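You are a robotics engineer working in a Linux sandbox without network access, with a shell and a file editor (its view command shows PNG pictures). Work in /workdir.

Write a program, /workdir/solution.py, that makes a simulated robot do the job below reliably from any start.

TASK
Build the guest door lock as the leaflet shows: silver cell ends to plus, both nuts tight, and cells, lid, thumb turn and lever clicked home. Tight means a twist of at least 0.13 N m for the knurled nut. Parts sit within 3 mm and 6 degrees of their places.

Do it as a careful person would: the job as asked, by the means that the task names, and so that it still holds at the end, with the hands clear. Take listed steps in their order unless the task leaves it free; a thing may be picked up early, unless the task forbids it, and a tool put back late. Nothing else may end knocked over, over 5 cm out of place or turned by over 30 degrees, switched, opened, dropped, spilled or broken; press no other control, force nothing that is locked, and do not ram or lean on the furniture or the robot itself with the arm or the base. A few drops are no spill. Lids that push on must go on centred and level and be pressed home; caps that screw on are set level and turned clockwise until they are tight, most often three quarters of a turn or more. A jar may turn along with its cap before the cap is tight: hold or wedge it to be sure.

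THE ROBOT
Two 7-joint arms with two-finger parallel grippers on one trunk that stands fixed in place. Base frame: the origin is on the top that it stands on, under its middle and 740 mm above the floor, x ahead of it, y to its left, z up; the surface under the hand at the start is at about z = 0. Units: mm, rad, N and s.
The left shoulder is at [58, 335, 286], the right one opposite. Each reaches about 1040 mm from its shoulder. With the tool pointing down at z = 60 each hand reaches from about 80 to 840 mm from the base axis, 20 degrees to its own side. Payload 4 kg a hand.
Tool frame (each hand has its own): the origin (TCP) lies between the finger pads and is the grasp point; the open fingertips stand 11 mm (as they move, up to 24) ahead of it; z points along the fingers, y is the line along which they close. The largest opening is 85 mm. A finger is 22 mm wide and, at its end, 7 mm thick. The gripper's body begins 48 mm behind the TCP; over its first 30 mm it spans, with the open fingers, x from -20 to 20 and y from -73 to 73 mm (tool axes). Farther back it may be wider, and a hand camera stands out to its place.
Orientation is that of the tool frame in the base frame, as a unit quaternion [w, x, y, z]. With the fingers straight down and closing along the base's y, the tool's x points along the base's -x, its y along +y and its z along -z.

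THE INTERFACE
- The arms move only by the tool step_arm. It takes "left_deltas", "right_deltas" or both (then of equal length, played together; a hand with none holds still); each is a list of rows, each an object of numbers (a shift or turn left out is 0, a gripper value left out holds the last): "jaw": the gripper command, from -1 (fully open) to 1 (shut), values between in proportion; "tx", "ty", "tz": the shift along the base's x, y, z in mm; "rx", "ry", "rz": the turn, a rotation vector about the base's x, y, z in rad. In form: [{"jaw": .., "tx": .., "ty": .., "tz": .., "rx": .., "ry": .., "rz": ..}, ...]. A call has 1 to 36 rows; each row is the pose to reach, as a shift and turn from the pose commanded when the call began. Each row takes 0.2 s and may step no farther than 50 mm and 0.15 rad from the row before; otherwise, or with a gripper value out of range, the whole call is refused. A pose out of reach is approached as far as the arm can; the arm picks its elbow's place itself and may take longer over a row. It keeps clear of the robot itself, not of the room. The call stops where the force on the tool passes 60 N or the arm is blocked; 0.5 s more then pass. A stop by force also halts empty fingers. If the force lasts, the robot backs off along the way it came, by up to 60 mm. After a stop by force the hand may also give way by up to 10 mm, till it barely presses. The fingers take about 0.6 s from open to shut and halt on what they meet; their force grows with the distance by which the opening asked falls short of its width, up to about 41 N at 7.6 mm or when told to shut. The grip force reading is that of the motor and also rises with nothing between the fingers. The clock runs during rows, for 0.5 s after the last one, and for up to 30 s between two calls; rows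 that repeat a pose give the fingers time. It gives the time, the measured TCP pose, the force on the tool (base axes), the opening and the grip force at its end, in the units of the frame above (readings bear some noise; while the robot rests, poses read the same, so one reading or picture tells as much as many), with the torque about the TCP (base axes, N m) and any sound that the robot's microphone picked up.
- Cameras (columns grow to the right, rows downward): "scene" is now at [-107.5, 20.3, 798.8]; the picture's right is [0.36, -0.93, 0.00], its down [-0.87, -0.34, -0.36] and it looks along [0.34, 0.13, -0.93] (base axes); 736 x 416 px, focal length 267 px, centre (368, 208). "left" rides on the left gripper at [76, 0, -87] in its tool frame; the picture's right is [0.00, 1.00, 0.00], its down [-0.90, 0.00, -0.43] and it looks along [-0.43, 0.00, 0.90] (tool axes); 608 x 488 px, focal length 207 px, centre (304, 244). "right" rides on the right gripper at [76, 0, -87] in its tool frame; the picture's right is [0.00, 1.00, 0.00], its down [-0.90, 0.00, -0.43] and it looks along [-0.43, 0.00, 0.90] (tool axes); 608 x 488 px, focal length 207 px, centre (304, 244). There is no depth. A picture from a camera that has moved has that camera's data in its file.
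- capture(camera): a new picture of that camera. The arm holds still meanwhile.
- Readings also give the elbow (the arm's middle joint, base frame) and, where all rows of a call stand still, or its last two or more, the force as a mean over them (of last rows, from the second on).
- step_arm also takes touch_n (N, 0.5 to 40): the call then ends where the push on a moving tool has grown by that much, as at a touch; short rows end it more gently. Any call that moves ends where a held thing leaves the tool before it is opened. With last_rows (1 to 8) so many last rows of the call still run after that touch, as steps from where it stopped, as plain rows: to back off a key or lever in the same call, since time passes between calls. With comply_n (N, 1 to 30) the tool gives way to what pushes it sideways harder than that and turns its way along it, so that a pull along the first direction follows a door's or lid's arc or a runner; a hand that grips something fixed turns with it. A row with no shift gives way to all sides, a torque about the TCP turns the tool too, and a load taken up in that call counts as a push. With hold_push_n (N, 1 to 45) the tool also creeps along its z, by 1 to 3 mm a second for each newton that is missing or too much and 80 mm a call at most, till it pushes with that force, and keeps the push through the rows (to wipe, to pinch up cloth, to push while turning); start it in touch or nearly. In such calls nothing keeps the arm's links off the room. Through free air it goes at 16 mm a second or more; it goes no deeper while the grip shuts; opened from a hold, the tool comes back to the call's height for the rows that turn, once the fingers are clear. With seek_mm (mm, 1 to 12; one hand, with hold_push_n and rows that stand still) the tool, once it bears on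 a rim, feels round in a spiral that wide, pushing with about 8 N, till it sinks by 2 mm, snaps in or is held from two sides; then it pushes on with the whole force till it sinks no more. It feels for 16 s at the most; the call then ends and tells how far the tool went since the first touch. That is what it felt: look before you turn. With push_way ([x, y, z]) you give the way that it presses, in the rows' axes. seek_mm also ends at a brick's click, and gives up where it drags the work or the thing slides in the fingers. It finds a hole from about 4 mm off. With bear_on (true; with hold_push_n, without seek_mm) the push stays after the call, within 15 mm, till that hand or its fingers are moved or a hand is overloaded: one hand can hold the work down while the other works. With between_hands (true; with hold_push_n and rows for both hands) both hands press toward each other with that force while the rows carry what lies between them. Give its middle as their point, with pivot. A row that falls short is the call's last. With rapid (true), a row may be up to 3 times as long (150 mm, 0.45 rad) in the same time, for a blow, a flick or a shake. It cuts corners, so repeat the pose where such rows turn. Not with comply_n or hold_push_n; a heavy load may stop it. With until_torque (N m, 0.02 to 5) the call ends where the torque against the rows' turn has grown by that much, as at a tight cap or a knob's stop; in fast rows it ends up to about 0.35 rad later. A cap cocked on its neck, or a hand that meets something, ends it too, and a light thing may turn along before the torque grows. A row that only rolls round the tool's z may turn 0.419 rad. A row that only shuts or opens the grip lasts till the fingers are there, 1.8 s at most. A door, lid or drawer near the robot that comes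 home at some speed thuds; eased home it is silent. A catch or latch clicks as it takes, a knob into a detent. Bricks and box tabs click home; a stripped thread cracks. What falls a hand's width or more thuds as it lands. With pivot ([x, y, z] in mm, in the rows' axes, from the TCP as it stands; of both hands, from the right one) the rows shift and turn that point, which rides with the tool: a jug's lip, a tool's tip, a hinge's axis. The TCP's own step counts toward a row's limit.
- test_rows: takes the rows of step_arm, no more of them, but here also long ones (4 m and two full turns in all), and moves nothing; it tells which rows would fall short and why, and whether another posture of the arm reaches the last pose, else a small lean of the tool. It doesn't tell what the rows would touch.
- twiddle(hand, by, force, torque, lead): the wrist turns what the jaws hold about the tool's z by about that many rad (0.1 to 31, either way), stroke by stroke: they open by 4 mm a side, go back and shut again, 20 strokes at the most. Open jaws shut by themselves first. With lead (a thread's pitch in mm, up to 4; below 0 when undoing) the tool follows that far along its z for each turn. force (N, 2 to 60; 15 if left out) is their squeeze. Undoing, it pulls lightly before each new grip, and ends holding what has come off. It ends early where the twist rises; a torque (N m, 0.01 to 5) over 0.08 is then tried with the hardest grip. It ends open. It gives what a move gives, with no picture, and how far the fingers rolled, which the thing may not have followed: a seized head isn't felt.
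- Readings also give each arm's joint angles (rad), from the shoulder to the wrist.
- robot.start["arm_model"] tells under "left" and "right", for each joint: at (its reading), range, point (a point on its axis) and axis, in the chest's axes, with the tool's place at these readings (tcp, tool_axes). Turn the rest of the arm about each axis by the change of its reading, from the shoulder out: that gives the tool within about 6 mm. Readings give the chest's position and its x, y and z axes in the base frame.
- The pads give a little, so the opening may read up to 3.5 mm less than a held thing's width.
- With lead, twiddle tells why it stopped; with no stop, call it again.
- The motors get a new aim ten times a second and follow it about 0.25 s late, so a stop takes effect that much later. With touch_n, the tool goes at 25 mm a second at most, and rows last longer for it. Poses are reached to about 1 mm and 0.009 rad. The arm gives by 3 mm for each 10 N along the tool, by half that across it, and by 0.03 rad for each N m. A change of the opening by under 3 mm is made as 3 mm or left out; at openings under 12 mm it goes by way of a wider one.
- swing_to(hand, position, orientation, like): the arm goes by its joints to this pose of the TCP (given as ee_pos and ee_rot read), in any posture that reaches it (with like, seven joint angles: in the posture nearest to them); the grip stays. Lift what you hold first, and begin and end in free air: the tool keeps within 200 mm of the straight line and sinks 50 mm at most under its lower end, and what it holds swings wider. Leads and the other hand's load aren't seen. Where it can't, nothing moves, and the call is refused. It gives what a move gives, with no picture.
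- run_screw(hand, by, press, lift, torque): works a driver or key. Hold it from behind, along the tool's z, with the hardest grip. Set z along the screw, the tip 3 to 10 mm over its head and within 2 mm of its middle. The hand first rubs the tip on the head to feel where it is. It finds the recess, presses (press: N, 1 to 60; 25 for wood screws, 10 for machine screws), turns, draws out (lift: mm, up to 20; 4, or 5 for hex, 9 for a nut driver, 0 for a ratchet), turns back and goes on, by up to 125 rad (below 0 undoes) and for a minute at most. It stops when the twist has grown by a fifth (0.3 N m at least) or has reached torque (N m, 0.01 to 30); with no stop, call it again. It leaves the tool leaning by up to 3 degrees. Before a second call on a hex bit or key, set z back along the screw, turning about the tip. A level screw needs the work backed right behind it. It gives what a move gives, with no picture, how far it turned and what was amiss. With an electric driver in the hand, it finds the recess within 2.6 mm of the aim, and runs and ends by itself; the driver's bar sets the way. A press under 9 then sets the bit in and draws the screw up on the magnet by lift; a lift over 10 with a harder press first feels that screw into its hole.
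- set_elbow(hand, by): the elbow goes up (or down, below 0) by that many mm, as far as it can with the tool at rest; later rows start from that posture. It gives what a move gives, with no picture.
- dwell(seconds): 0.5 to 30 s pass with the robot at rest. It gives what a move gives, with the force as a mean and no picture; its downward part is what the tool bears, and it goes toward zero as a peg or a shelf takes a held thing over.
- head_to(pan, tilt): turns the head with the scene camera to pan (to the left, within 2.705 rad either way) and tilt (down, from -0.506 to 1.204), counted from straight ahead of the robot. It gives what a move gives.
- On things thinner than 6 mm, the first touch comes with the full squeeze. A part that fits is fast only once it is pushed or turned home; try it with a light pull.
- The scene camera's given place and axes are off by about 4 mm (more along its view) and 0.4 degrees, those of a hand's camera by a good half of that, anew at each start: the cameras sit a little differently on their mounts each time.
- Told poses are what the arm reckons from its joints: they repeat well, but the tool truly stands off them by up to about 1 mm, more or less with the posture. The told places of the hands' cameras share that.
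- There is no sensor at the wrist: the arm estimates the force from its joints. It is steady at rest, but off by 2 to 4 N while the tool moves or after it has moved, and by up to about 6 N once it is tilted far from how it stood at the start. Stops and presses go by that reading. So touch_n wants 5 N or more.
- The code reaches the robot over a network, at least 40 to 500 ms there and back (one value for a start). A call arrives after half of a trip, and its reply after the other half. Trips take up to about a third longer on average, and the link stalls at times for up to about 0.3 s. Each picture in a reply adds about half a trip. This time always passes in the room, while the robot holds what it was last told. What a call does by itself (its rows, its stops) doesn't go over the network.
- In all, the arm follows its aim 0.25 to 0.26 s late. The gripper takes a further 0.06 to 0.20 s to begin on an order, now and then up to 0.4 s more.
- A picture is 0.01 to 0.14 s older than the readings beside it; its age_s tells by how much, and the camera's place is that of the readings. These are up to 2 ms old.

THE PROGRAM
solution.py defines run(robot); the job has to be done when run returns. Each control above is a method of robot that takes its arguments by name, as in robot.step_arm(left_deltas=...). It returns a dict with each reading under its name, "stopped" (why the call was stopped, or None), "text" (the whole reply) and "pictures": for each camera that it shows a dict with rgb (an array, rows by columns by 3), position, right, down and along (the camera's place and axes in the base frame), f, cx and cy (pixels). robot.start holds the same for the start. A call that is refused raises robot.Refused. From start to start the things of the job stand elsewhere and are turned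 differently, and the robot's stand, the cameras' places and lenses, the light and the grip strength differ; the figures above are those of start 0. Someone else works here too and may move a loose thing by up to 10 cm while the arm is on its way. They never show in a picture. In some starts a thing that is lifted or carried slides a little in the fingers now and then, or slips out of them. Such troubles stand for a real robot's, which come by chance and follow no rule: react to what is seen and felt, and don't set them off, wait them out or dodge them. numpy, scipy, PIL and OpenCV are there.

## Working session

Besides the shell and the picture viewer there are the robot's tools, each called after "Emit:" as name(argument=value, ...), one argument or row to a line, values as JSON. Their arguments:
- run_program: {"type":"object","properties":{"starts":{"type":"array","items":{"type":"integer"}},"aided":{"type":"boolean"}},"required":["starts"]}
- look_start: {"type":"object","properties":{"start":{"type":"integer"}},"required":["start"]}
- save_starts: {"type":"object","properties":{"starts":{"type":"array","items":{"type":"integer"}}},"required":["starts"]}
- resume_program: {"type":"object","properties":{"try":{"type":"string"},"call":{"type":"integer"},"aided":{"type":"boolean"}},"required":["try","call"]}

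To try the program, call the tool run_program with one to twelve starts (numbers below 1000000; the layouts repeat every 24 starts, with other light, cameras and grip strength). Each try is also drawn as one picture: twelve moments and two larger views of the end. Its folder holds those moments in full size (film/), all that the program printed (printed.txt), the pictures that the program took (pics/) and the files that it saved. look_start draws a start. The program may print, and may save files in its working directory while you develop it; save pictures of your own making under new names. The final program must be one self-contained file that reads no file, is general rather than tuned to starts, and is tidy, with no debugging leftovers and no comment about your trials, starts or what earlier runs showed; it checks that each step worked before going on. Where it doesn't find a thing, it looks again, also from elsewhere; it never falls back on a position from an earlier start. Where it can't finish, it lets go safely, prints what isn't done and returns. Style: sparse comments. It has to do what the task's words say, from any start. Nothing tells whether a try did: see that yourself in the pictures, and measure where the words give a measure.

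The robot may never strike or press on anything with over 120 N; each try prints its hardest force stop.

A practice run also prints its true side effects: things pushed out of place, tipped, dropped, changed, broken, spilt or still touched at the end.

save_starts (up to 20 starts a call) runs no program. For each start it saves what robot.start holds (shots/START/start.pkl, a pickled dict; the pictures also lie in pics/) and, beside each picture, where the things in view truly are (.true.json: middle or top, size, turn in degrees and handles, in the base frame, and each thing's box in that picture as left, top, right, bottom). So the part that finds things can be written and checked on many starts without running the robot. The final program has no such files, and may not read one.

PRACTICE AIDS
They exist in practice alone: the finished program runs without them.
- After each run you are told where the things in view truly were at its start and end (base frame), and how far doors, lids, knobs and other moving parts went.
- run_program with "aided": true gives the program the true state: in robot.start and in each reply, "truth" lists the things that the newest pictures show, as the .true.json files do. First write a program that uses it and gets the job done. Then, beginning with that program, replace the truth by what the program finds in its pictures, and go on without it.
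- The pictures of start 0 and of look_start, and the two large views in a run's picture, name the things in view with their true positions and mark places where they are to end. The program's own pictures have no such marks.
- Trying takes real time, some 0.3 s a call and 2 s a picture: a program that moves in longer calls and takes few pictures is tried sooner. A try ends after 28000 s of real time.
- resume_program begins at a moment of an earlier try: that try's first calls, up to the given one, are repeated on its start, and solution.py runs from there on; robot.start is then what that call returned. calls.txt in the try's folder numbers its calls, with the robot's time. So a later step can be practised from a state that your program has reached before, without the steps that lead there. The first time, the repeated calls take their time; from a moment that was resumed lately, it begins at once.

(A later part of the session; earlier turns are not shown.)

```bash
cd /workdir; cat src/k_bench.py src/m_search.py
```

```text
# ---------------------------------------------------------------- the bench

CORNER, CELL, CELLS = np.array([-150.0, -1100.0]), 5.0, (210, 400)
GROUND = np.dstack([np.dstack(np.indices(CELLS)) * CELL + CORNER + CELL / 2, np.zeros(CELLS)])


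def cells_of(points):
    return tuple(np.clip((points[:, :2] - CORNER) / CELL, 0, np.array(CELLS) - 1).astype(int).T)


def tips(tool, opening):
    return tool @ shift(z=tip_reach(opening))


class Bench:
    """What stands where, and the ways between it."""

    def __init__(self, robot):
        self.robot, self.reading = robot, robot.start
        self.arms = [Arm(self, side) for side in ('left', 'right')]
        self.body = Thing('body', np.eye(4), Shape(
            [post(*arm.shoulder[:2], 52, (0, 350), 'white') for arm in self.arms]
            + [post(0, 0, 56, (0, 120), 'grey'), box((-60, 60), 32, (0, 400), 'grey')]))
        self.door, self.fitted, self.loose = None, [], []
        self.missing = [Thing(kind, None) for kind in KIT]
        self.clutter = np.zeros(CELLS)  # how deep a place lies within things that are not of the kit
        self.bad_tools = []

    @property
    def middle(self):
        return self.door.pose[:3, 3] if self.door else np.array([300.0, 0, 0])

    def things(self, *but):
        return [t for t in [self.door] + self.fitted + self.loose if t and t not in but]

    def other(self, arm):
        return self.arms[arm is self.arms[0]]

    def shunned(self, arm, tool):
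        return any(arm is a and norm(tool[:3, 3] - t[:3, 3]) < 12 and angle_between(tool, t) < 0.2
                   for a, t in self.bad_tools)

    def crowding(self, tool, opening, *but):
        """How near the hand comes to things at this pose, as a cost."""
        points = apply(tool, gripper(round(opening, 1)).skin)
        gaps = np.array([t.gap(points, 8) for t in self.things(*but) if norm(t.middle - tool[:3, 3]) < 400] + [8])
        body = self.body.gap(points, 30)
        if gaps.min() < 0.7 or points[:, 2].min() < 1 or body < 6:
            return np.inf
        depth = self.clutter[cells_of(points)]
        buried = max(0.0, (2 * depth - points[:, 2]).max())
        return 2 * ((1 - gaps / 8) ** 2).sum() + 2 * (1 - body / 30) + depth.max() / 12 + buried / 4

    def relief(self, *but):
        """A map of the heights of everything on the bench."""
        heights = 2 * self.clutter
        for thing in self.things(*but):
            points = thing.skin
            np.maximum.at(heights, cells_of(points), points[:, 2])
        return maximum_filter(heights, 3)

    def free_spots(self, part):
        """Clear places on the bench, near the part and in easy reach."""
        points = GROUND.reshape(-1, 3)
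        free = (self.relief(part) == 0) & (self.body.shape.distance(points) > 40).reshape(CELLS)
        room = distance_transform_edt(free).ravel() * CELL
        stretch = np.maximum(np.abs(cdist(points[:, :2], [arm.shoulder[:2] for arm in self.arms]) - 440) - 150, 0)
        merit = np.minimum(room, part.shape.radius + 60) - 0.1 * norm(points - part.middle, axis=1)
        merit -= 0.4 * np.maximum(150 - points[:, 0], 0) + 1000 * (room < part.shape.radius / 2 + 12)
        spots = []
        for far in [stretch.min(1)] * 3 + [stretch.max(1)] * 3:
            spots.append(points[(merit - far).argmax(), :2])
            merit[norm(points[:, :2] - spots[-1], axis=1) < 100] = -np.inf
        return spots

    def has_room(self, part, pose):
        points = apply(pose, part.shape.skin)
        return not self.clutter[cells_of(points)].any() and all(t.gap(points) > 12 for t in self.things(part))

    def go_over(self, arm, tool):
        """Brings the empty hand to the travel height over a pose."""
        self.other(arm).park()
        joints = arm.posture(aloft(tool), tool)[0]
        if joints is None:
            raise Trouble('out of reach')
        arm.rise()
        if np.abs(joints - arm.joints).max() < 0.25:
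            unstopped(arm.move(aloft(tool)))
        else:
            arm.swing(aloft(tool), joints)

    def carry(self, arm, goal):
        """Takes the load to a pose, low over what lies on the way. It is turned half way there."""
        self.other(arm).park()
        first, last = arm.joints, arm.posture(goal)[0]
        if last is None:
            raise Trouble('out of reach')
        route = lambda a, b, count: [arm.chain(q)[1] for q in np.linspace(a, b, count)]
        path = route(first, last, 20)
        spin = sum(rotvec(inv(a) @ b)[2] for a, b in zip(path, path[1:])) * arm.signs[6]
        before, after = (first + last) / 2, (first + last) / 2
        if abs(spin) > 0.35:
            before[6], after[6] = np.clip(before[6] + np.array([-spin, spin]) / 2, -2.9, 2.9)
        count = len(line(path[0], path[1:], 2.0, np.inf)) // 20 + 2
        path = route(first, before, count) + route(before, after, 15) + route(after, last, count)
        heights = maximum_filter(self.relief(arm.load), 7).clip(28)
        points = np.vstack([gripper(round(arm.opening)).skin[::3], apply(arm.hold, arm.load.shape.skin)])
        needs = []
        for pose in path:
            world = apply(pose, points)
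            needs.append(min(TRAVEL_Z, pose[2, 3] + 12 + (heights[cells_of(world)] - world[:, 2]).max()))
        needs = np.r_[max(needs[0], arm.tool[2, 3] + 20), needs[1:count], max(needs[count:-count]), needs[-count:]]
        needs[-1] = max(needs[-1], goal[2, 3])
        rows = np.arange(len(needs))
        levels = (maximum_filter(needs, 3) - 14 * np.abs(rows - rows[:, None])).max(1)
        there, on_from = ([raised(pose, z - pose[2, 3]) for pose, z in zip(path[part], levels[part])]
                          for part in (slice(count), slice(-count, None)))
        up = raised(arm.tool, levels[0] - arm.tool[2, 3])
        poses = line(arm.tool, [up], 12) + line(up, there[1:], 45)
        if after[6] != before[6]:
            unstopped(arm.rows(poses))
            arm.roll(after[6] - before[6])
            poses = []
        poses += line(poses[-1] if poses else arm.tool, on_from[1:], 45) + line(on_from[-1], [goal], 15)
        unstopped(arm.rows(poses + [goal] * 2))

    def look_from(self, arm, tool):
        self.go_over(arm, tool)
        unstopped(arm.move(tool, rest=2, opening=85))
        return arm.look()

    def viewpoint(self, arms, x, y, z, yaws):
        """The easiest arm and tool pose for a picture of that spot."""
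        best = np.inf, None, None
        for (rank, yaw), arm in itertools.product(enumerate(yaws), arms):
            tool = flat(x, y, z, yaw) @ DOWN @ shift(x=-40)
            cost = arm.posture(aloft(tool), tool)[1] + 0.4 * rank + norm(tool[:2, 3] - arm.shoulder[:2]) / 500
            if cost < best[0]:
                cost += 3 * self.crowding(tool, 85.0)
                best = min(best, (cost, arm, tool), key=lambda entry: entry[0])
        return best[1:]

# ---------------------------------------------------------------- keeping track of things

SURE, LIKELY = 1.2, 0.7
GLANCES = np.array([0, 0.6, -0.6, 1.2, -1.2, 1.6, -1.6])


def turned(thing, angle):
    """The thing, turned about its own z."""
    centre = thing.shape.middle + [2.5 * (thing.kind == 'holder'), 0, 0]
    return Thing(thing.kind, thing.pose @ shift(*centre) @ turn(z=angle) @ shift(*-centre))


def best_of(thing, canvases):
    """The pictures that show most of a thing."""
    counts = np.array([len(canvas.gains(thing)[0]) for canvas in canvases])
    return [canvases[k] for k in np.argsort(-counts)[:4] if counts[k] >= counts.max() / 6]


class Lookout(Bench):
    def canvases(self, views, *but):
        return [Canvas(view, self.things(*but)) for view in views]

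    def base_of(self, thing):
        """What the thing stands in or on, if anything."""
        kind, place = STANDS.get(thing.kind, (None, None))
        return next((t for t in self.loose if t.kind == kind and abs(thing.pose[2, 2]) > 0.9
                     and t.gap(thing.skin) < 1), None)

    def riders(self, base):
        return [t for t in self.loose if self.base_of(t) is base]

    def forget(self, thing):
        for gone in [t for t in self.loose if t is thing] + self.riders(thing):
            self.loose.remove(gone)
            self.missing.append(gone)

    def note(self, thing):
        self.missing.remove(thing)
        self.loose.append(thing)
        near = norm(GROUND - thing.middle, axis=2) < thing.shape.radius + 20
        if self.clutter[near].max(initial=0) < thing.shape.radius + 15:
            self.clutter[near] = 0

    def match(self, thing, canvases, *but):
        """How well the pictures bear a thing out, up to 2."""
        edges = edge_support(thing, [canvas.view for canvas in canvases], self.things(thing, *but))
        thing.dbg = colour_match(thing, canvases), edges, strangeness(thing, canvases)  # dbg
        if thing.kind in STANDS and abs(thing.pose[2, 2]) > 0.9:
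            return 3 * edges
        return colour_match(thing, canvases) + edges - strangeness(thing, canvases)

    def orient(self, thing, canvases):
        """Turns a thing whose ends differ the way that the pictures show. Tells whether it was otherwise."""
        count = {'board': 4, 'holder': 2, 'cell': 2, 'cover': 2, 'lid': 2}.get(thing.kind, 1)
        if count == 1:
            return False
        options = [turned(thing, 2 * pi * k / count) for k in range(count)]
        scores = np.array([lettering(t, [c.view for c in canvases]) if t.kind == 'lid' else self.match(t, canvases, thing)
                           for t in options])
        thing.margin = np.diff(np.sort(scores)[-2:])[0]  # dbg
        scores[0] += 0.003
        thing.pose = options[scores.argmax()].pose
        return scores.argmax() > 0

    def examine(self, thing, canvases, give=0.0):
        """Fits a lying thing to the pictures that show most of it. Its height may be off by give."""
        canvases = best_of(thing, canvases)
        views, others = [canvas.view for canvas in canvases], self.things(thing)
        frame, tilt = shift(*thing.middle), give / thing.shape.radius
        span = max(8, thing.shape.radius / 6)
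        sweep(thing, views, others, frame, (span, span, 0, 0, 0, min(0.2, span / thing.shape.radius)))
        for _ in range(2):
            fit([thing], views, others, [play(thing, frame, (5, 5, 0.2 + give), (tilt, tilt, 0.2))], (4, 3, 2, 1.5))
            if not self.orient(thing, canvases) and not give:
                break
        return self.match(thing, canvases)

    def floor_under(self, points):
        """The heights of what lies under the points."""
        eye = points.mean(0) + 1e6 * UP
        rays = (points - eye) / norm(points - eye, axis=1)[:, None]
        far = eye[2] / -rays[:, 2]
        for thing in self.things():
            met, reach, *_ = thing.cast(eye, rays, far)
            far[met] = reach
        return eye[2] + far * rays[:, 2]

    def resting(self, kind, pose):
        """The poses in which a thing might come to rest there, each with how far its height is in doubt."""
        points = apply(pose, SHAPES[kind].skin)
        floor, centre = self.floor_under(points), points.mean(0)
        levels = np.unique(np.percentile(floor, (10, 70), method='nearest').round())
        found = [(raised(pose, level - points[:, 2].min()), 0) for level in levels]
        if 1 < np.ptp(floor) < SHAPES[kind].radius / 2:
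            x, y, _ = (points - centre).T
            rise, *tilts = linprog([1, 2, 2, 2, 2], -np.c_[np.ones(len(x)), y, -x, -y, x], points[:, 2] - floor,
                                   bounds=[(None, None)] + [(0, 0.3)] * 4).x
            tilt = turn(tilts[0] - tilts[2], tilts[1] - tilts[3])
            found.append((shift(*centre + rise * UP) @ tilt @ shift(*-centre) @ pose, 2))
        return found

    def sightings(self, kind, canvases, ground, fresh):
        """Where a thing seems to be, as (match, thing), best first. While fresh, things lie as they were laid out."""
        base, place = STANDS.get(kind, (None, None))
        stands = [Thing(kind, t.pose @ same @ place) for t in self.loose if t.kind == base for same in alike(base)]
        found = [(self.match(t, best_of(t, canvases)), t) for t in stands]
        ups = RESTS[kind][:(kind not in PINS) + (kind == 'lever') if fresh else None]
        count = 2 + 2 * sum(t.kind == kind for t in self.missing)
        seeds = sorted([s for up in ups for s in likely_poses(kind, up, canvases, ground, count)], key=lambda s: -s[0])
        for score, seed in seeds[:count + len(ups)]:
            for pose, give in self.resting(kind, seed) if score > max(0.0, 0.3 * seeds[0][0]) else []:
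                guess = Thing(kind, pose)
                found.append((self.examine(guess, canvases, give) - 0.03 * give, guess))
        found.sort(key=lambda pair: -pair[0])
        self.log.append((kind, fresh, [(q, t, 0) for q, t in found]))  # dbg
        return [(match, t) for k, (match, t) in enumerate(found) if all(t.gap(u.skin) > 0 for _, u in found[:k])]

    def ground(self, centre, reach):
        """A grid of points around a centre, on top of what is known to lie there."""
        axes = [np.arange(c - r, c + r, 3.0) for c, r in zip(centre[:2], np.broadcast_to(reach, 2))]
        plan = np.stack(np.meshgrid(*axes, indexing='ij'), -1)
        heights = minimum_filter(self.relief(), 5) * (self.clutter == 0)
        return np.dstack([plan, heights[cells_of(plan.reshape(-1, 2))].reshape(plan.shape[:2])])

    def search(self, canvases, centre, reach, fresh=False):
        """Finds what is missing within reach of a point, the sure and large things first. Returns the doubtful."""
        while True:
            ground, kinds = self.ground(centre, reach), [t.kind for t in self.missing]
            seen = {kind: self.sightings(kind, canvases, ground, fresh) for kind in dict.fromkeys(kinds)}
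            pool = [pair for kind, found in seen.items() for pair in found[:kinds.count(kind)] if pair[0] > LIKELY]
            if not pool:
                return seen
            least, taken = min(SURE, max(match for match, _ in pool) - 0.15), []
            for match, guess in sorted(pool, key=lambda pair: -pair[1].shape.radius):
                if match > least and all(t.gap(guess.skin) > 3 for t in taken):
                    thing = next(t for t in self.missing if t.kind == guess.kind)
                    thing.pose = guess.pose
                    thing.dbg, thing.margin = guess.dbg, getattr(guess, 'margin', 9)  # dbg
                    self.note(thing)
                    taken.append(thing)
            for canvas in canvases:
                canvas.paint(*taken)

    def map_clutter(self, canvases):
        points = GROUND.reshape(-1, 3)
        odd, weights = np.zeros(len(points)), np.full(len(points), 0.05)
        for canvas in canvases:
            seen, at, weight = canvas.locate(points)
            odd[seen] += weight * (1 - canvas.explained[at])
            weights[seen] += weight
        self.clutter = CELL * distance_transform_edt((odd > 0.6 * weights).reshape(CELLS))

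    def overview(self, pan=0.0):
        for arm in self.arms:
            arm.park()
        self.robot.head_to(pan=pan, tilt=1.1)
        return View(self.robot.capture(camera='scene')['pictures']['scene'], self)

    def find_door(self):
        for pan in (0.0, -0.5, 0.5):
            view = self.overview(pan)
            canvases, found = self.canvases([view]), []
            for (_, pose), flip in itertools.product(likely_poses('door', Z, canvases, GROUND + 25 * UP, 2), (0, pi)):
                door = Thing('door', raised(pose, -25) @ turn(z=flip))
                sweep(door, [view], [], door.pose, (20, 20, 0, 0, 0, 0.08))
                fit([door], [view], [], [play(door, door.pose, (10, 10, 0.1), (0, 0, 0.1))])
                found.append((colour_match(door, canvases) + edge_support(door, [view], []), door))
            match, door = max(found, key=lambda pair: pair[0])
            if match > 1:
                self.door = door
                return view
        raise Trouble('the door is not to be seen')

    def view_door(self, arm):
        """Poses for pictures of the door at four turns of the hand."""
        door, tools = self.door, []
        for quarter, wanted in enumerate((40, -110, -70, 80)):
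            yaw = yaw_of(door.pose) + quarter * pi / 2
            for x in sorted(np.arange(-180, 181, 20), key=lambda x: abs(x - wanted)):
                tool = self.viewpoint([arm], *apply(door.pose, (x, 0, 0))[:2], 150, (yaw, yaw + 0.5, yaw - 0.5))[1]
                if tool is not None:
                    tools.append(tool)
                    break
        return tools

    def calibrate(self, views):
        """Finds the door, and where the cameras truly sit on the hands."""
        door, hands = self.door, [v.hand for v in views]
        plays = lambda: ([play(door, door.pose, (10, 10, 0.3), (0, 0, 0.05))]
                         + [play(arm.camera, MOUNT, (2, 2, 3), 0.004) for arm in self.arms])
        sweep(door, views, [], door.pose, (18, 18, 0, 0, 0, 0.04), 19)
        for _ in range(3):
            fit([door] + hands, views, [], plays(), (8, 6, 5, 4))
        fit([door] + hands, views, [], plays() + [play(hand, hand.pose, 0.4, 0.001) for hand in hands])
        print('door', door.pose[:3, 3], np.degrees(yaw_of(door.pose)), edge_support(door, views, []), *[untwist(inv(MOUNT) @ arm.camera.pose) * [1, 1, 1, 1e3, 1e3, 1e3] for arm in self.arms])  # dbg

    def pictures(self, stops):
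        """Pictures from these (arm, tool pose) pairs, as far as they can be reached."""
        views, stops = [], [(arm, tool) for arm, tool in stops if arm]
        for arm, tool in sorted(stops, key=lambda s: (s[0].parked, s[0].sign, s[0].posture(aloft(s[1]), s[1])[0][6])):
            with contextlib.suppress(Trouble):
                views.append(self.look_from(arm, tool))
        return views

    def tour(self, spots, z):
        """Stops for pictures of spots, given from the door. The hand looks at the far ones from beyond them."""
        return [self.viewpoint(self.arms, *self.middle[:2] + (x, y), z, pi * (x > 0) + GLANCES) for x, y in spots]

    def survey(self):
        self.find_door()
        stops = self.tour(itertools.product((190, -120), (-460, -230, 230, 460)), 230)
        views = self.pictures(stops + [(arm, tool) for arm in self.arms for tool in self.view_door(arm)])
        self.calibrate(views)
        canvases = self.canvases(views)
        self.search(canvases, self.middle + (40, 0, 0), (350, 650), fresh=True)
        self.map_clutter(canvases)
        print('missing', [t.kind for t in self.missing], 'weak', [(t.kind, round(float(sum(t.dbg[:2]) - t.dbg[2]), 2)) for t in self.loose if sum(t.dbg[:2]) - t.dbg[2] < 0.9 and t.kind not in STANDS])  # dbg

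    def look_round(self, point):
        """Searches near a point, from two sides."""
        arms = [arm for arm in self.arms if not arm.parked]
        stops = []
        for yaw in (0, pi):
            stop = self.viewpoint(arms, *point[:2], 170, yaw + GLANCES)
            stops.append(stop if stop[0] else self.viewpoint(self.arms, *point[:2], 210, yaw + GLANCES))
        canvases = self.canvases(self.pictures(stops))
        if canvases:
            self.search(canvases, point, 170)

    def hunt(self, kind):
        """The loose things of a kind. Failing any, it looks where one was, then all over the bench."""
        known = lambda: [t for t in self.loose if t.kind == kind]
        leads = [t.middle for t in self.missing if t.kind == kind and t.pose is not None]
        for offset, z in ((0, 210), (60, 170), (-60, 170), (None, None)):
            for lead in leads:
                if not known():
                    trace('look near', kind, lead)  # dbg
                    self.look_round(lead)
            if known() or z is None:
                break
            trace('look all over', kind)  # dbg
            spots = itertools.product((170 + offset / 2, -140 + offset), np.linspace(-480, 480, 5) + offset)
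            canvases = self.canvases(self.pictures(self.tour(spots, z)))
            leads = [t.middle for _, t in self.search(canvases, self.middle, (450, 750)).get(kind, [])[:3]]
            self.map_clutter(canvases)
        if not known():
            raise Trouble(f'the {kind} is not to be found')
        return known()

    def confirm(self, part, view):
        """Fits a part to a close picture, and looks for neighbours that have gone. Tells whether all is as it was."""
        canvas, = self.canvases([view])
        gone = [t for t in self.loose if t is not part and canvas.lacks(t)]
        for thing in gone:
            trace('gone', thing.kind, thing.middle)  # dbg
            self.forget(thing)
        base = self.base_of(part) or part
        first, riders = base.pose, self.riders(base)
        self.forget(base)
        canvas, = self.canvases([view])
        if gone:
            self.search([canvas], part.middle, 250)
            raise Lost(part, 'things were moved') if part in self.missing else Trouble('things were moved')
        match, others = self.examine(base, [canvas]), self.sightings(base.kind, [canvas], self.ground(base.middle, 130), False)
        trace('  confirm', base.kind, round(float(match), 2), np.array(base.dbg), untwist(inv(first) @ base.pose)[[0, 1, 5]], [round(float(q), 2) for q, _ in others[:2]])  # dbg
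        if others and others[0][0] > max(match + 0.2, LIKELY + 0.1):
            match, base.pose = others[0][0], others[0][1].pose
        if match < LIKELY - 0.1:
            raise Lost(part, f'the {base.kind} is not where it was')
        self.note(base)
        for rider in riders:
            rider.pose = base.pose @ inv(first) @ rider.pose
            self.note(rider)
        if base is not part and self.match(part, [canvas]) < 0.4:
            raise Lost(part, f'the {part.kind} is not where it was')
        return norm((base.pose - first)[:3, 3]) < 5 and angle_between(base.pose, first) < 0.25
```

```bash
cd /workdir; cat src/p_job.py; ls dev runs; cat dev/t1.py dev/aid.py dev/state.py
```

```text
# ---------------------------------------------------------------- the job

# Where a part goes in the door's frame, how far over that it may first touch, and the push that clicks it home.
Step = namedtuple('Step', 'kind seat entry click')
HOLDER_X = 90.3
STEPS = [
    Step('cassette', shift(SPINDLE_X, 0, PLATE), 4, 0),
    Step('board', shift(-20.4, 0, 68), 6, 0),
    Step('spindle', shift(SPINDLE_X, 0, 44), 34, 0),
    Step('tailpiece', shift(TAILPIECE_X, 0, 44), 20, 0),
    Step('holder', shift(HOLDER_X, 0, PLATE), 4, 0),
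    *[Step('cell', shift(HOLDER_X + 2.5 + x, y, PLATE + 2.4), 12, 30) for x in (-27.2, 27.2) for y in (11, -11)],
    Step('cover', shift(-63.1, 0, TOP), 54, 0),
    *[Step('nut', shift(x, 0, COVER_TOP), 9, 0) for x in STUD_XS],
    Step('lid', shift(91.7, 0, TOP), 22, 30),
    Step('thumb turn', shift(TAILPIECE_X, 0, COVER_TOP), 14, 30),
    Step('lever', shift(SPINDLE_X, 0, COVER_TOP), 28, 30),
]
CELL_DROP = 7.8


class Job(Lookout):
    def settle(self, part, view):
        """Fits a lying part to a close picture. A pin that stands in its block goes by the block."""
        standing = part.kind in PIN_XS and abs(part.pose[2, 2]) > 0.9
        base = next((t for t in self.loose if standing and t.kind == 'block'), part)
        first, others, frame = base.pose, self.things(base), shift(*base.middle)
        sweep(base, [view], others, frame, (6, 6, 0, 0, 0, min(0.2, 6 / base.shape.radius)))
        fit([base], [view], others, [play(base, frame, (5, 5, 0.2), (0.002, 0.002, 0.2))])
        if base is not part:
            part.pose = base.pose @ inv(first) @ part.pose
        return edge_support(part, [view], self.things(part))

    def take(self, part, way):
        arm, grip = way.arm, way.grip
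        part.pose = way.part
        self.go_over(arm, way.tool)
        top = part.skin[:, 2].max()
        above = raised(way.tool, max(top + 25, 55) - tips(way.tool, way.opening)[2, 3])
        unstopped(arm.move(above, opening=way.opening, rest=2))
        before = part.pose  # dbg
        support = self.settle(part, arm.look())
        print('take', part.kind, arm.side, 'support %.2f' % support, untwist(inv(before) @ part.pose))  # dbg
        if support < 0.35:
            raise Lost(part, f'the {part.kind} is not where it was')
        tool = part.pose @ grip.tool
        self.descend(arm, tool, top + 6 - tips(tool, way.opening)[2, 3])
        self.grasp(arm, part, grip)

    def descend(self, arm, tool, guard):
        unstopped(arm.move(raised(tool, guard), step=20))
        stopped = arm.move(tool, step=4, touch_n=9)
        print('  at', untwist(inv(tool) @ arm.tool), stopped)  # dbg
        if stopped and arm.tool[2, 3] - tool[2, 3] > 2:
            raise Trouble('the fingers met something')

    def grasp(self, arm, part, grip):
        arm.set_jaws(0)
        print('  width', arm.opening, grip.width)  # dbg
        if not grip.width - 4.5 < arm.opening < grip.width + 2.5:
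            raise Lost(part, f'missed the {part.kind}')
        centred = inv(inv(part.pose) @ arm.tool)
        off = untwist(centred @ grip.tool) * [1, 0, 1, 0, 1, 0]
        arm.load, arm.hold, arm.width = part, twist(off) @ inv(grip.tool), grip.width

    def sight(self, arm):
        """A picture over the door. The hand's pose in it is put right by the door."""
        view = arm.look()
        state = fit([self.door], [view], self.things(self.door), [play(view.hand, view.hand.pose, 1.0, 0.002)])
        print('  hand off', state[0] * [1, 1, 1, 1e3, 1e3, 1e3])  # dbg
        return view

    def check_hold(self, arm, view):
        part, others = arm.load, self.things(arm.load)
        frame = tips(view.hand.pose, arm.opening) @ shift(z=-5)
        part.pose = view.hand.pose @ arm.hold
        spin = 0.2 if part.kind in ('nut', 'lever') else 0.01
        state = fit([part], [view], others, [play(part, frame, (1, 0.4, 1), (0.01, 0.03, spin))])
        support = edge_support(part, [view], others)
        print('  in hand', state[0] * [1, 1, 1, 57, 57, 57], 'support %.2f' % support)  # dbg
        arm.hold = inv(view.hand.pose) @ part.pose

    def hand_over(self, part, first, air, second):
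        giver, taker = first.arm, second.arm
        self.carry(giver, air @ inv(giver.hold))
        self.check_hold(giver, giver.look())
        back = part.pose @ second.grip.tool @ shift(z=-70)
        taker.swing(back, taker.posture(back)[0])
        opening = second.grip.width + 20
        taker.move(part.pose @ second.grip.tool @ shift(z=-40), opening=opening, rest=2)
        view = taker.look()
        hand = Thing('hand', giver.tool, gripper(round(giver.opening, 1)))
        state = fit([part], [view], [hand], [play(part, shift(*part.middle), 2.0, 0.01)], (6, 4, 3, 2, 1.5, 1.5))
        print('  seen by taker', state[0], edge_support(part, [view], [hand]))  # dbg
        stopped = taker.move(part.pose @ second.grip.tool, step=5, touch_n=9)
        self.grasp(taker, part, second.grip)
        giver.load = None
        giver.set_jaws(first.grip.width + 20)
        giver.move(giver.tool @ shift(z=-90), step=25)

    def plan(self, step, part):
        """The best of three ways with a part: straight to its seat, from hand to hand, or to a better spot."""
        grips, cell = GRIPS[part.kind], part.kind == 'cell'
        source = Station(self, part, part.pose, (14, 7))
        target = Station(self, part, raised(self.door.pose @ step.seat, CELL_DROP * cell), (4 if cell else 5,),
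                         0.1 if part.kind == 'nut' else 0.9)
        plans = [(cost, 'direct', ways) for cost, ways in best_ways(self.arms, grips, source, target)]
        if not plans or plans[0][0] > 7:
            cost, ways = plan_detour(self, grips, source, target)
            plans.append((cost + 2, 'detour', ways))
        if part.shape.radius > 24 and min(plan[0] for plan in plans) > 12:
            cost, ways = plan_handover(self.arms, grips, source, target)
            plans.append((cost + 3, 'handover', ways))
        return min(plans, key=lambda plan: plan[0])

    def fit_part(self, step):
        while True:
            part = self.choose(step.kind)
            cost, how, ways = self.plan(step, part)
            if cost == np.inf:
                raise Trouble(f'no way to take the {part.kind}')
            first, last = ways[0], ways[-1]
            print('plan', step.kind, how, first.arm.side, '%.1f' % cost, 'lean %.2f %.2f' % (lean(first.tool), lean(last.tool)), first.opening, first.tool[:3, 3], last.tool[:3, 3])  # dbg
            self.take(part, first)
            if how == 'detour':
                self.lay_down(part, last)
                continue
            if how == 'handover':
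                self.hand_over(part, *ways)
            return self.insert(step, part, last, raised(last.part, -CELL_DROP * (part.kind == 'cell')))

    def lay_down(self, part, way):
        arm = way.arm
        tool = way.part @ inv(arm.hold)
        self.carry(arm, raised(tool, 14))
        arm.move(raised(tool, -2), step=3, touch_n=6)
        arm.load, part.pose = None, way.part
        arm.set_jaws(way.opening)
        arm.move(raised(arm.tool, 30), step=10)

    def insert(self, step, part, way, seat):
        arm = way.arm
        self.carry(arm, raised(seat, step.entry + 14) @ inv(arm.hold))
        told = arm.tool
        view = self.sight(arm)
        self.check_hold(arm, view)
        tool = told @ inv(view.hand.pose) @ seat @ inv(arm.hold)
        arm.move(raised(tool, step.entry + 3), step=5)
        print('  over', arm.tool[:3, 3] - tool[:3, 3])  # dbg
        stopped = arm.move(raised(tool, CELL_DROP if step.kind == 'cell' else -4), step=3, touch_n=6)
        print('  touch', arm.tool[:3, 3] - tool[:3, 3], arm.read('contact_force'))  # dbg
        if arm.tool[2, 3] - tool[2, 3] > max(3, step.entry - 6) and not step.click and step.kind != 'nut':
            arm.push(12, 1, seek_mm=4)
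            print('  seek', arm.tool[:3, 3] - tool[:3, 3], arm.read('contact_force'))  # dbg
        self.finish(step, part, way, seat, tool)

    def finish(self, step, part, way, seat, tool):
        arm = way.arm
        if step.kind != 'cell':
            arm.push(10, 1.2)
            print('  push', arm.tool[:3, 3] - tool[:3, 3], arm.read('contact_force'))  # dbg
        if step.kind == 'nut':
            arm.load = None
            for _ in range(5):
                stopped = arm.call('twiddle', hand=arm.side, by=30, force=20, torque=0.2, lead=0.8)
                print('  twiddle', arm.tool[:3, 3] - tool[:3, 3], stopped, self.reading['text'].split('\n')[-3:])  # dbg
                if stopped:
                    break
        elif step.click and step.kind != 'cell':
            arm.push(step.click, 2)
            print('  click', arm.tool[:3, 3] - tool[:3, 3], arm.read('contact_force'))  # dbg
        arm.load = None
        arm.set_jaws(way.opening)
        if step.kind == 'cell':
            arm.move(raised(arm.tool, 18))
            self.sight(arm)
            down = raised(tool, seat[2, 3] + 14 - tips(tool, 0)[2, 3])
            arm.move(raised(down, 12), opening=0, rest=2)
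            arm.move(raised(down, -2), step=3, touch_n=6)
            print('  on cell', arm.tool[:3, 3] - down[:3, 3], arm.read('contact_force'))  # dbg
            arm.push(step.click, 2)
            print('  click', arm.tool[:3, 3] - down[:3, 3], arm.read('contact_force'))  # dbg
        arm.move(raised(arm.tool, 18), step=8)
        arm.move(raised(arm.tool, 22), opening=max(60, way.opening), rest=2)
        part.pose = seat
        self.loose.remove(part)
        self.fitted.append(part)
        view = self.sight(arm)
        others = self.things(part)
        fit([part], [view], others, [play(part, seat, (1.5, 1.5, 3), 0.03)], (6, 4, 3, 2, 1.5, 1.5))
        print('  seated', untwist(inv(seat) @ part.pose) * [1, 1, 1, 57, 57, 57], 'support %.2f' % edge_support(part, [view], others))  # dbg
        print('  ', [t for t in SPY.truth if NAMES.get(t['name']) == step.kind and norm(part.middle - t['centre']) < 25])  # dbg
        part.pose = seat
dev:
aid.py
ba.py
base.py
build.sh
d1.py
det.py
hook.py
lay.py
leaf.py
lib.py
mknet.py
net.pkl
offline.py
p
px.py
show.py
state.py
t1.py
t2.py
t_survey.py
t_up.py
tr.py

runs:
002_start1
003_start0
004_start0
005_start0
006_start0
007_start10
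007_start4
008_start8
009_start0
010_start0
011_start9
012_start9
013_start9
014_start9
015_start9
016_start24
016_start25
016_start26
016_start27
016_start28
016_start29
016_start30
016_start31
016_start32
016_start33
016_start34
016_start35
017_start48
017_start49
017_start50
017_start51
017_start52
017_start53
017_start54
017_start55
017_start56
017_start57
017_start58
017_start59
def run(robot):
    b=Job(robot); b.detect=lambda v:None; b.survey()

import pickle as _p, os as _os
NAMES={'spring cassette':'cassette','lock circuit board':'board','square spindle':'spindle','brass tailpiece':'tailpiece','cell holder':'holder','lock cover':'cover','lock cell':'cell','knurled nut':'nut','battery lid':'lid','thumb turn':'thumb turn','door lever':'lever','lever rest':'rest','cell rest':'rest','spindle block':'block'}
LEAF=Shape([box(210,(-96+k*20,96),(0,(k+1)*40),'white',trust=0) for k in range(7)])
def from_truth(t,views=()):
    k=NAMES.get(t['name']); c=t['centre']; yaw=radians(t['yaw'])
    if t['name']=='leaflet': return Thing('leaflet',flat(c[0],c[1],0,yaw),LEAF)
    if k is None: return None
    if k=='cell': return Thing(k,flat(c[0],c[1],c[2]-7,yaw))
    if k=='rest': yaw+=pi/2
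    if k!='lever': return Thing(k,flat(c[0],c[1],t['foot_top_z'][0],yaw))
    best=[]
    for s in(1,-1):
        for y in(1,-1):
            th=Thing(k,flat(*c,yaw+y*pi/2)@turn(y=s*pi/2)@shift(0,-51,-23))
            vs=sorted(views,key=lambda v:norm(v.pose[:3,3]-th.middle))[:4]
            fit([th],vs,[],[play(th,shift(*th.middle),2,.05)]); best.append((edge_support(th,vs,[]),th))
    return max(best,key=lambda b:b[0])[1]
def _find_door(s):
    s.robot.head_to(pan=0,tilt=1.1); v=View(s.robot.capture(camera='scene')['pictures']['scene'])
    X,Y=np.meshgrid(np.arange(150,450,3.),np.arange(-650,350,3.),indexing='ij')
    im=sample(v.rgb,v.project(np.stack([X,Y,X*0+60],-1))[0]); w=np.median(im.reshape(-1,3),0); l=np.log((im+8)/(w+8))
    m=((l[...,0]-l[...,1]>.2)&(l[...,1]-l[...,2]<.4)).astype('f4')
    k=cv2.blur(m,(123,43)); i=np.unravel_index(k.argmax(),k.shape); s.door=Thing('door',flat(X[i]-5,Y[i],0,-pi/2))
    sweep(s.door,[v],[],s.door.pose,(25,25,0,0,0,0)); print('scene door',s.door.pose[:2,3])
    for t in SPY.truth:
        if t['name']=='leaflet': s.loose.append(from_truth(t))
def _detect(s,views):
    seen=[]
    for l in SPY.log[::-1]:
        for t in l['truth'] or []:
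            if not any(u['name']==t['name'] and (t['name'] not in('lock cell','knurled nut') or norm(np.subtract(u['centre'],t['centre']))<10) for u in seen): seen.append(t)
    s.loose=[th for th in (from_truth(t,views) for t in seen) if th]
    print('found',len(s.loose),sorted(t.kind[:4] for t in s.loose))
def _choose(s,kind): return [t for t in s.loose if t.kind==kind][0]
Bench.detect,Bench.choose=_detect,_choose

import pickle as _p
class _Pk(_p.Pickler):
    def persistent_id(s,o):
        if o is SPY: return 'robot'
        if isinstance(o,View): return 'view'
        if isinstance(o,type) and o.__name__ in('Bench','Job','Arm','Thing','Shape','Solid','Table'): return 'c:'+o.__name__
        for k,v in SHAPES.items():
            if o is v: return 's:'+k
class _Un(_p.Unpickler):
    def persistent_load(s,k): return SPY if k=='robot' else None if k=='view' else globals()[k[2:]] if k[0]=='c' else SHAPES[k[2:]]
def dump_state(b,name):
    b.reading={k:v for k,v in b.reading.items() if k!='pictures'}
    for a in b.arms: a.heard=''
    with open(f'state_{name}.pkl','wb') as f: _Pk(f).dump(b)
    SPY.f.write(f'== state {name} at call {SPY.n}\n')
def load_state(run,name):
    b=_Un(open(f'/workdir/runs/{run}/state_{name}.pkl','rb')).load()
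    if 'left_ee_pos' in SPY.start: b.reading=SPY.start
    return b
def old_views(b,run,idx):
    L=_p.load(open(f'/workdir/runs/{run}/log.pkl','rb'))['log']; keep=b.reading; V=[]
    for i in idx:
        b.reading=L[i]['last']; V.append(View(L[i]['pic'],[a for a in b.arms if a.side==L[i]['h']][0]))
    b.reading=keep; return V
def retruth(b,part):
    for a in b.arms:
        if not a.parked:
            a.load=None; a.move(aloft(a.tool),opening=85,rest=6); v=a.look()
    c=[t for t in SPY.truth if NAMES.get(t['name'])==part.kind]; print(c)
    c=[t for t in c if all(norm(f.middle-t['centre'])>8 for f in b.things(part) if f.kind==part.kind)]
    t=min(c,key=lambda t:norm(part.middle-t['centre'])); part.pose=from_truth(t,[v]).pose
    return t['tilt']<5 or part.kind in('lever','cell')
def steps(b,lo,hi):
    global TAG
    for i in range(lo,hi):
        step=STEPS[i]; dump_state(b,i); TAG=f'{i}{step.kind}'
        for k in range(3):
            try: b.fit_part(step); break
            except Trouble as e:
                print('TROUBLE',e)
                if k==2 or not isinstance(e,Lost) or not retruth(b,e.part): dump_state(b,'x'); return
    dump_state(b,hi)
```

```bash
cd /workdir; ls runs/013_start9 runs/013_start9/film runs/012_start9; cat runs/012_start9/printed.txt | cut -c1-220 | head -120; ls /tmp/*.png | head -30
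```

```text
runs/012_start9:
calls.txt
film
film.png
log.pkl
pics
printed.txt
solution.py
state_10.pkl
state_11.pkl
state_5.pkl
state_6.pkl
state_7.pkl
state_8.pkl
state_9.pkl
state_x.pkl
trace.txt

runs/013_start9:
calls.txt
film
film.png
log.pkl
pics
printed.txt
solution.py
state_11.pkl
state_12.pkl
state_13.pkl
state_14.pkl
state_15.pkl
trace.txt

runs/013_start9/film:
00_340s.png
01_378s.png
02_424s.png
03_477s.png
04_531s.png
05_590s.png
06_622s.png
07_762s.png
08_866s.png
09_1040s.png
10_1152s.png
11_1263s.png
[{'name': 'lock cell', 'centre': [385.0, 106.0, 7.0], 'size': [50.0, 14.0, 14.0], 'yaw': -68.0, 'tilt': 26, 'foot_top_z': [-2.0, 16.0]}, {'name': 'lock cell', 'centre': [513.0, 364.0, 7.0], 'size': [50.0, 14.0, 14.0], 'y
plan cell right 0.9 lean 0.00 28 [385.   106.    26.61]
take cell right support 0.67 [ 0.19 -0.04 -0.03 -0.    0.    0.01]
  at [-0.62 -0.07 -0.42  0.    0.   -0.  ] None
  width 14.0 14
  hand off [ 0.08 -0.06  0.07  0.45 -0.36  0.31]
  in hand [-1.32  0.02  0.22 -0.    1.01 -0.  ] support 0.78
  over [-0.3   0.13 14.99]
  touch [-0.    0.43  8.39] [0.3 1.1 1.9]
  hand off [ 0.   -0.34  0.15  0.36 -0.38 -0.4 ]
  on cell [0.2  0.73 4.79] [0.7 1.5 1.9]
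  click [1.1  0.53 0.29] [-1.5 -0.6 29.1]
  hand off [ 0.15 -0.22  0.13  0.42 -0.58  0.35]
  seated [-1.21 -0.07  1.16  0.01  0.19  0.58] support 0.83
   [{'name': 'lock cell', 'centre': [306.0, -216.0, 76.0], 'size': [50.0, 14.0, 14.0], 'yaw': -90.0, 'tilt': 29, 'foot_top_z': [66.0, 85.0]}]
plan cell left 3.9 lean 0.00 28 [513.   364.    28.61]
take cell left support 0.69 [-1.05 -0.57 -0.03  0.    0.    0.01]
  at [-0.1   0.17 -0.22  0.   -0.   -0.01] None
  width 13.6 14
  hand off [ 0.3   0.02  0.21  1.84 -0.82  1.27]
  in hand [-0.17 -0.02  0.89  0.    1.43  0.05] support 0.75
  over [-0.11  0.43 14.47]
  touch [-0.11 -0.47  7.77] [-2.  -1.  -0.7]
  hand off [ 0.28  0.1   0.52  0.99 -3.18 -0.82]
  on cell [-0.51 -0.77  5.39] [-1.4  0.1 -0.9]
  click [ 0.29 -1.87  0.19] [-5.7  9.2 28.9]
  hand off [ 0.53  0.21  0.22  2.11 -3.03  0.02]
  seated [-0.27  0.17  1.41 -0.03 -0.79 -0.5 ] support 0.73
   [{'name': 'lock cell', 'centre': [307.0, -216.0, 76.0], 'size': [50.0, 14.0, 14.0], 'yaw': -90.0, 'tilt': 29, 'foot_top_z': [67.0, 85.0]}, {'name': 'lock cell', 'centre': [284.0, -216.0, 76.0], 'size': [50.0, 14.0, 14
plan cell left 1.5 lean 0.00 28 [461.   309.    28.61]
take cell left support 0.71 [-0.91 -0.25 -0.06  0.   -0.   -0.  ]
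  at [-0.2   0.22  0.15 -0.   -0.    0.  ] None
  width 13.6 14
  hand off [ 0.16 -0.04  0.26 -0.11 -2.44  1.42]
  in hand [-0.79  0.06  0.23 -0.   -1.26 -0.13] support 0.74
  over [ 0.26 -0.34 15.82]
  touch [0.56 1.06 7.72] [ 0.8  0.7 -0.9]
  hand off [ 0.46 -0.28 -0.57  0.02 -0.63  1.25]
  on cell [ 0.46 -0.04  5.2 ] [-2.2 -1.  -1.4]
  click [ 1.36 -1.44  0.7 ] [-6.7  8.5 29.1]
  hand off [-0.01  0.03  0.47  0.28 -1.6   1.46]
  seated [ 0.05  0.76  2.35 -0.15 -2.36 -1.12] support 0.80
   [{'name': 'lock cell', 'centre': [307.0, -270.0, 76.0], 'size': [50.0, 14.0, 14.0], 'yaw': -91.0, 'tilt': 1, 'foot_top_z': [69.0, 83.0]}]
plan cell left 2.9 lean 0.00 28 [552.   317.    28.61]
take cell left support 0.67 [-1.35 -0.05 -0.05  0.   -0.   -0.  ]
  at [ 0.46  0.22 -0.74 -0.    0.   -0.  ] None
  width 13.6 14
  hand off [ 0.22 -0.02  0.32  0.89 -1.71  0.54]
  in hand [ 0.04  0.07 -0.4  -0.   -0.7  -0.34] support 0.77
  over [-0.16 -0.09 14.92]
  touch [0.14 0.61 8.12] [-1.  -0.2  2.3]
  hand off [ 0.28  0.06  0.13  1.23 -2.03  2.66]
  on cell [0.94 0.01 5.19] [-0.8 -0.4  0.3]
  click [ 0.54 -1.09  0.09] [-5.4 10.3 30.4]
  hand off [ 0.17  0.26  0.4   0.73 -1.69  1.68]
  seated [-0.12  0.07  1.12 -0.01 -1.34 -0.9 ] support 0.76
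   [{'name': 'lock cell', 'centre': [307.0, -271.0, 76.0], 'size': [50.0, 14.0, 14.0], 'yaw': -91.0, 'tilt': 0, 'foot_top_z': [69.0, 83.0]}, {'name': 'lock cell', 'centre': [284.0, -271.0, 76.0], 'size': [50.0, 14.0, 14.
plan cover right 2.0 lean 0.00 70 [ 299.   -449.     25.86]
take cover right support 0.85 [-0.41 -0.36  0.21  0.   -0.    0.  ]
  at [ 0.75  0.19  0.37 -0.    0.    0.  ] None
  width 56.0 56
  hand off [ 0.01 -0.06  0.03  0.03 -0.42  0.99]
  in hand [-0.24 -0.04  0.15 -0.08 -0.   -0.07] support 0.70
  over [ 0.53 -0.17 53.52]
  touch [ 0.13  0.23 -3.78] [1.4 2.5 5.2]
  push [ 0.43  0.43 -3.78] [2.1 1.8 8.1]
  hand off [ 0.01  0.2   0.2  -0.2  -0.71 -0.52]
  seated [ 0.23  0.26 -3.61 -0.42 -0.06 -0.06] support 0.77
   [{'name': 'lock cover', 'centre': [295.0, -87.0, 74.0], 'size': [183.0, 56.0, 26.0], 'yaw': -90.0, 'tilt': 0, 'foot_top_z': [61.0, 87.0]}]
plan nut right 1.2 lean 0.00 32 [ 250.   -534.     27.05]
take nut right support 0.57 [-0.74 -0.07 -0.02 -0.    0.    0.  ]
  at [-0.36  0.15  0.33 -0.01 -0.    0.  ] None
  width 17.2 18
  hand off [ 0.42  0.38 -0.05  0.01 -0.54  0.82]
  in hand [-0.14  0.08 -0.12 -0.02  0.33  0.03] support 0.52
  over [ 0.3  -0.13  9.14]
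  touch [-0.5  -0.23  1.14] [0.8 1.8 0.8]
  push [-0.5  -0.23  1.14] [-0.7 -2.3 10.1]
  twiddle [-0.1  -0.53 -0.06] [0.7 1.3 1.2]
  hand off [ 0.16 -0.7   0.32 -0.98 -1.06  1.92]
  seated [ 0.72  0.59 -1.86  0.08  0.19  0.  ] support 0.73
   [{'name': 'knurled nut', 'centre': [295.0, -10.0, 97.0], 'size': [18.0, 18.0, 14.0], 'yaw': 77.0, 'tilt': 0, 'foot_top_z': [90.0, 104.0]}]
TROUBLE no plan
real 280 s, cpu 7 s
/tmp/a.png
/tmp/b.png
/tmp/m.png
```

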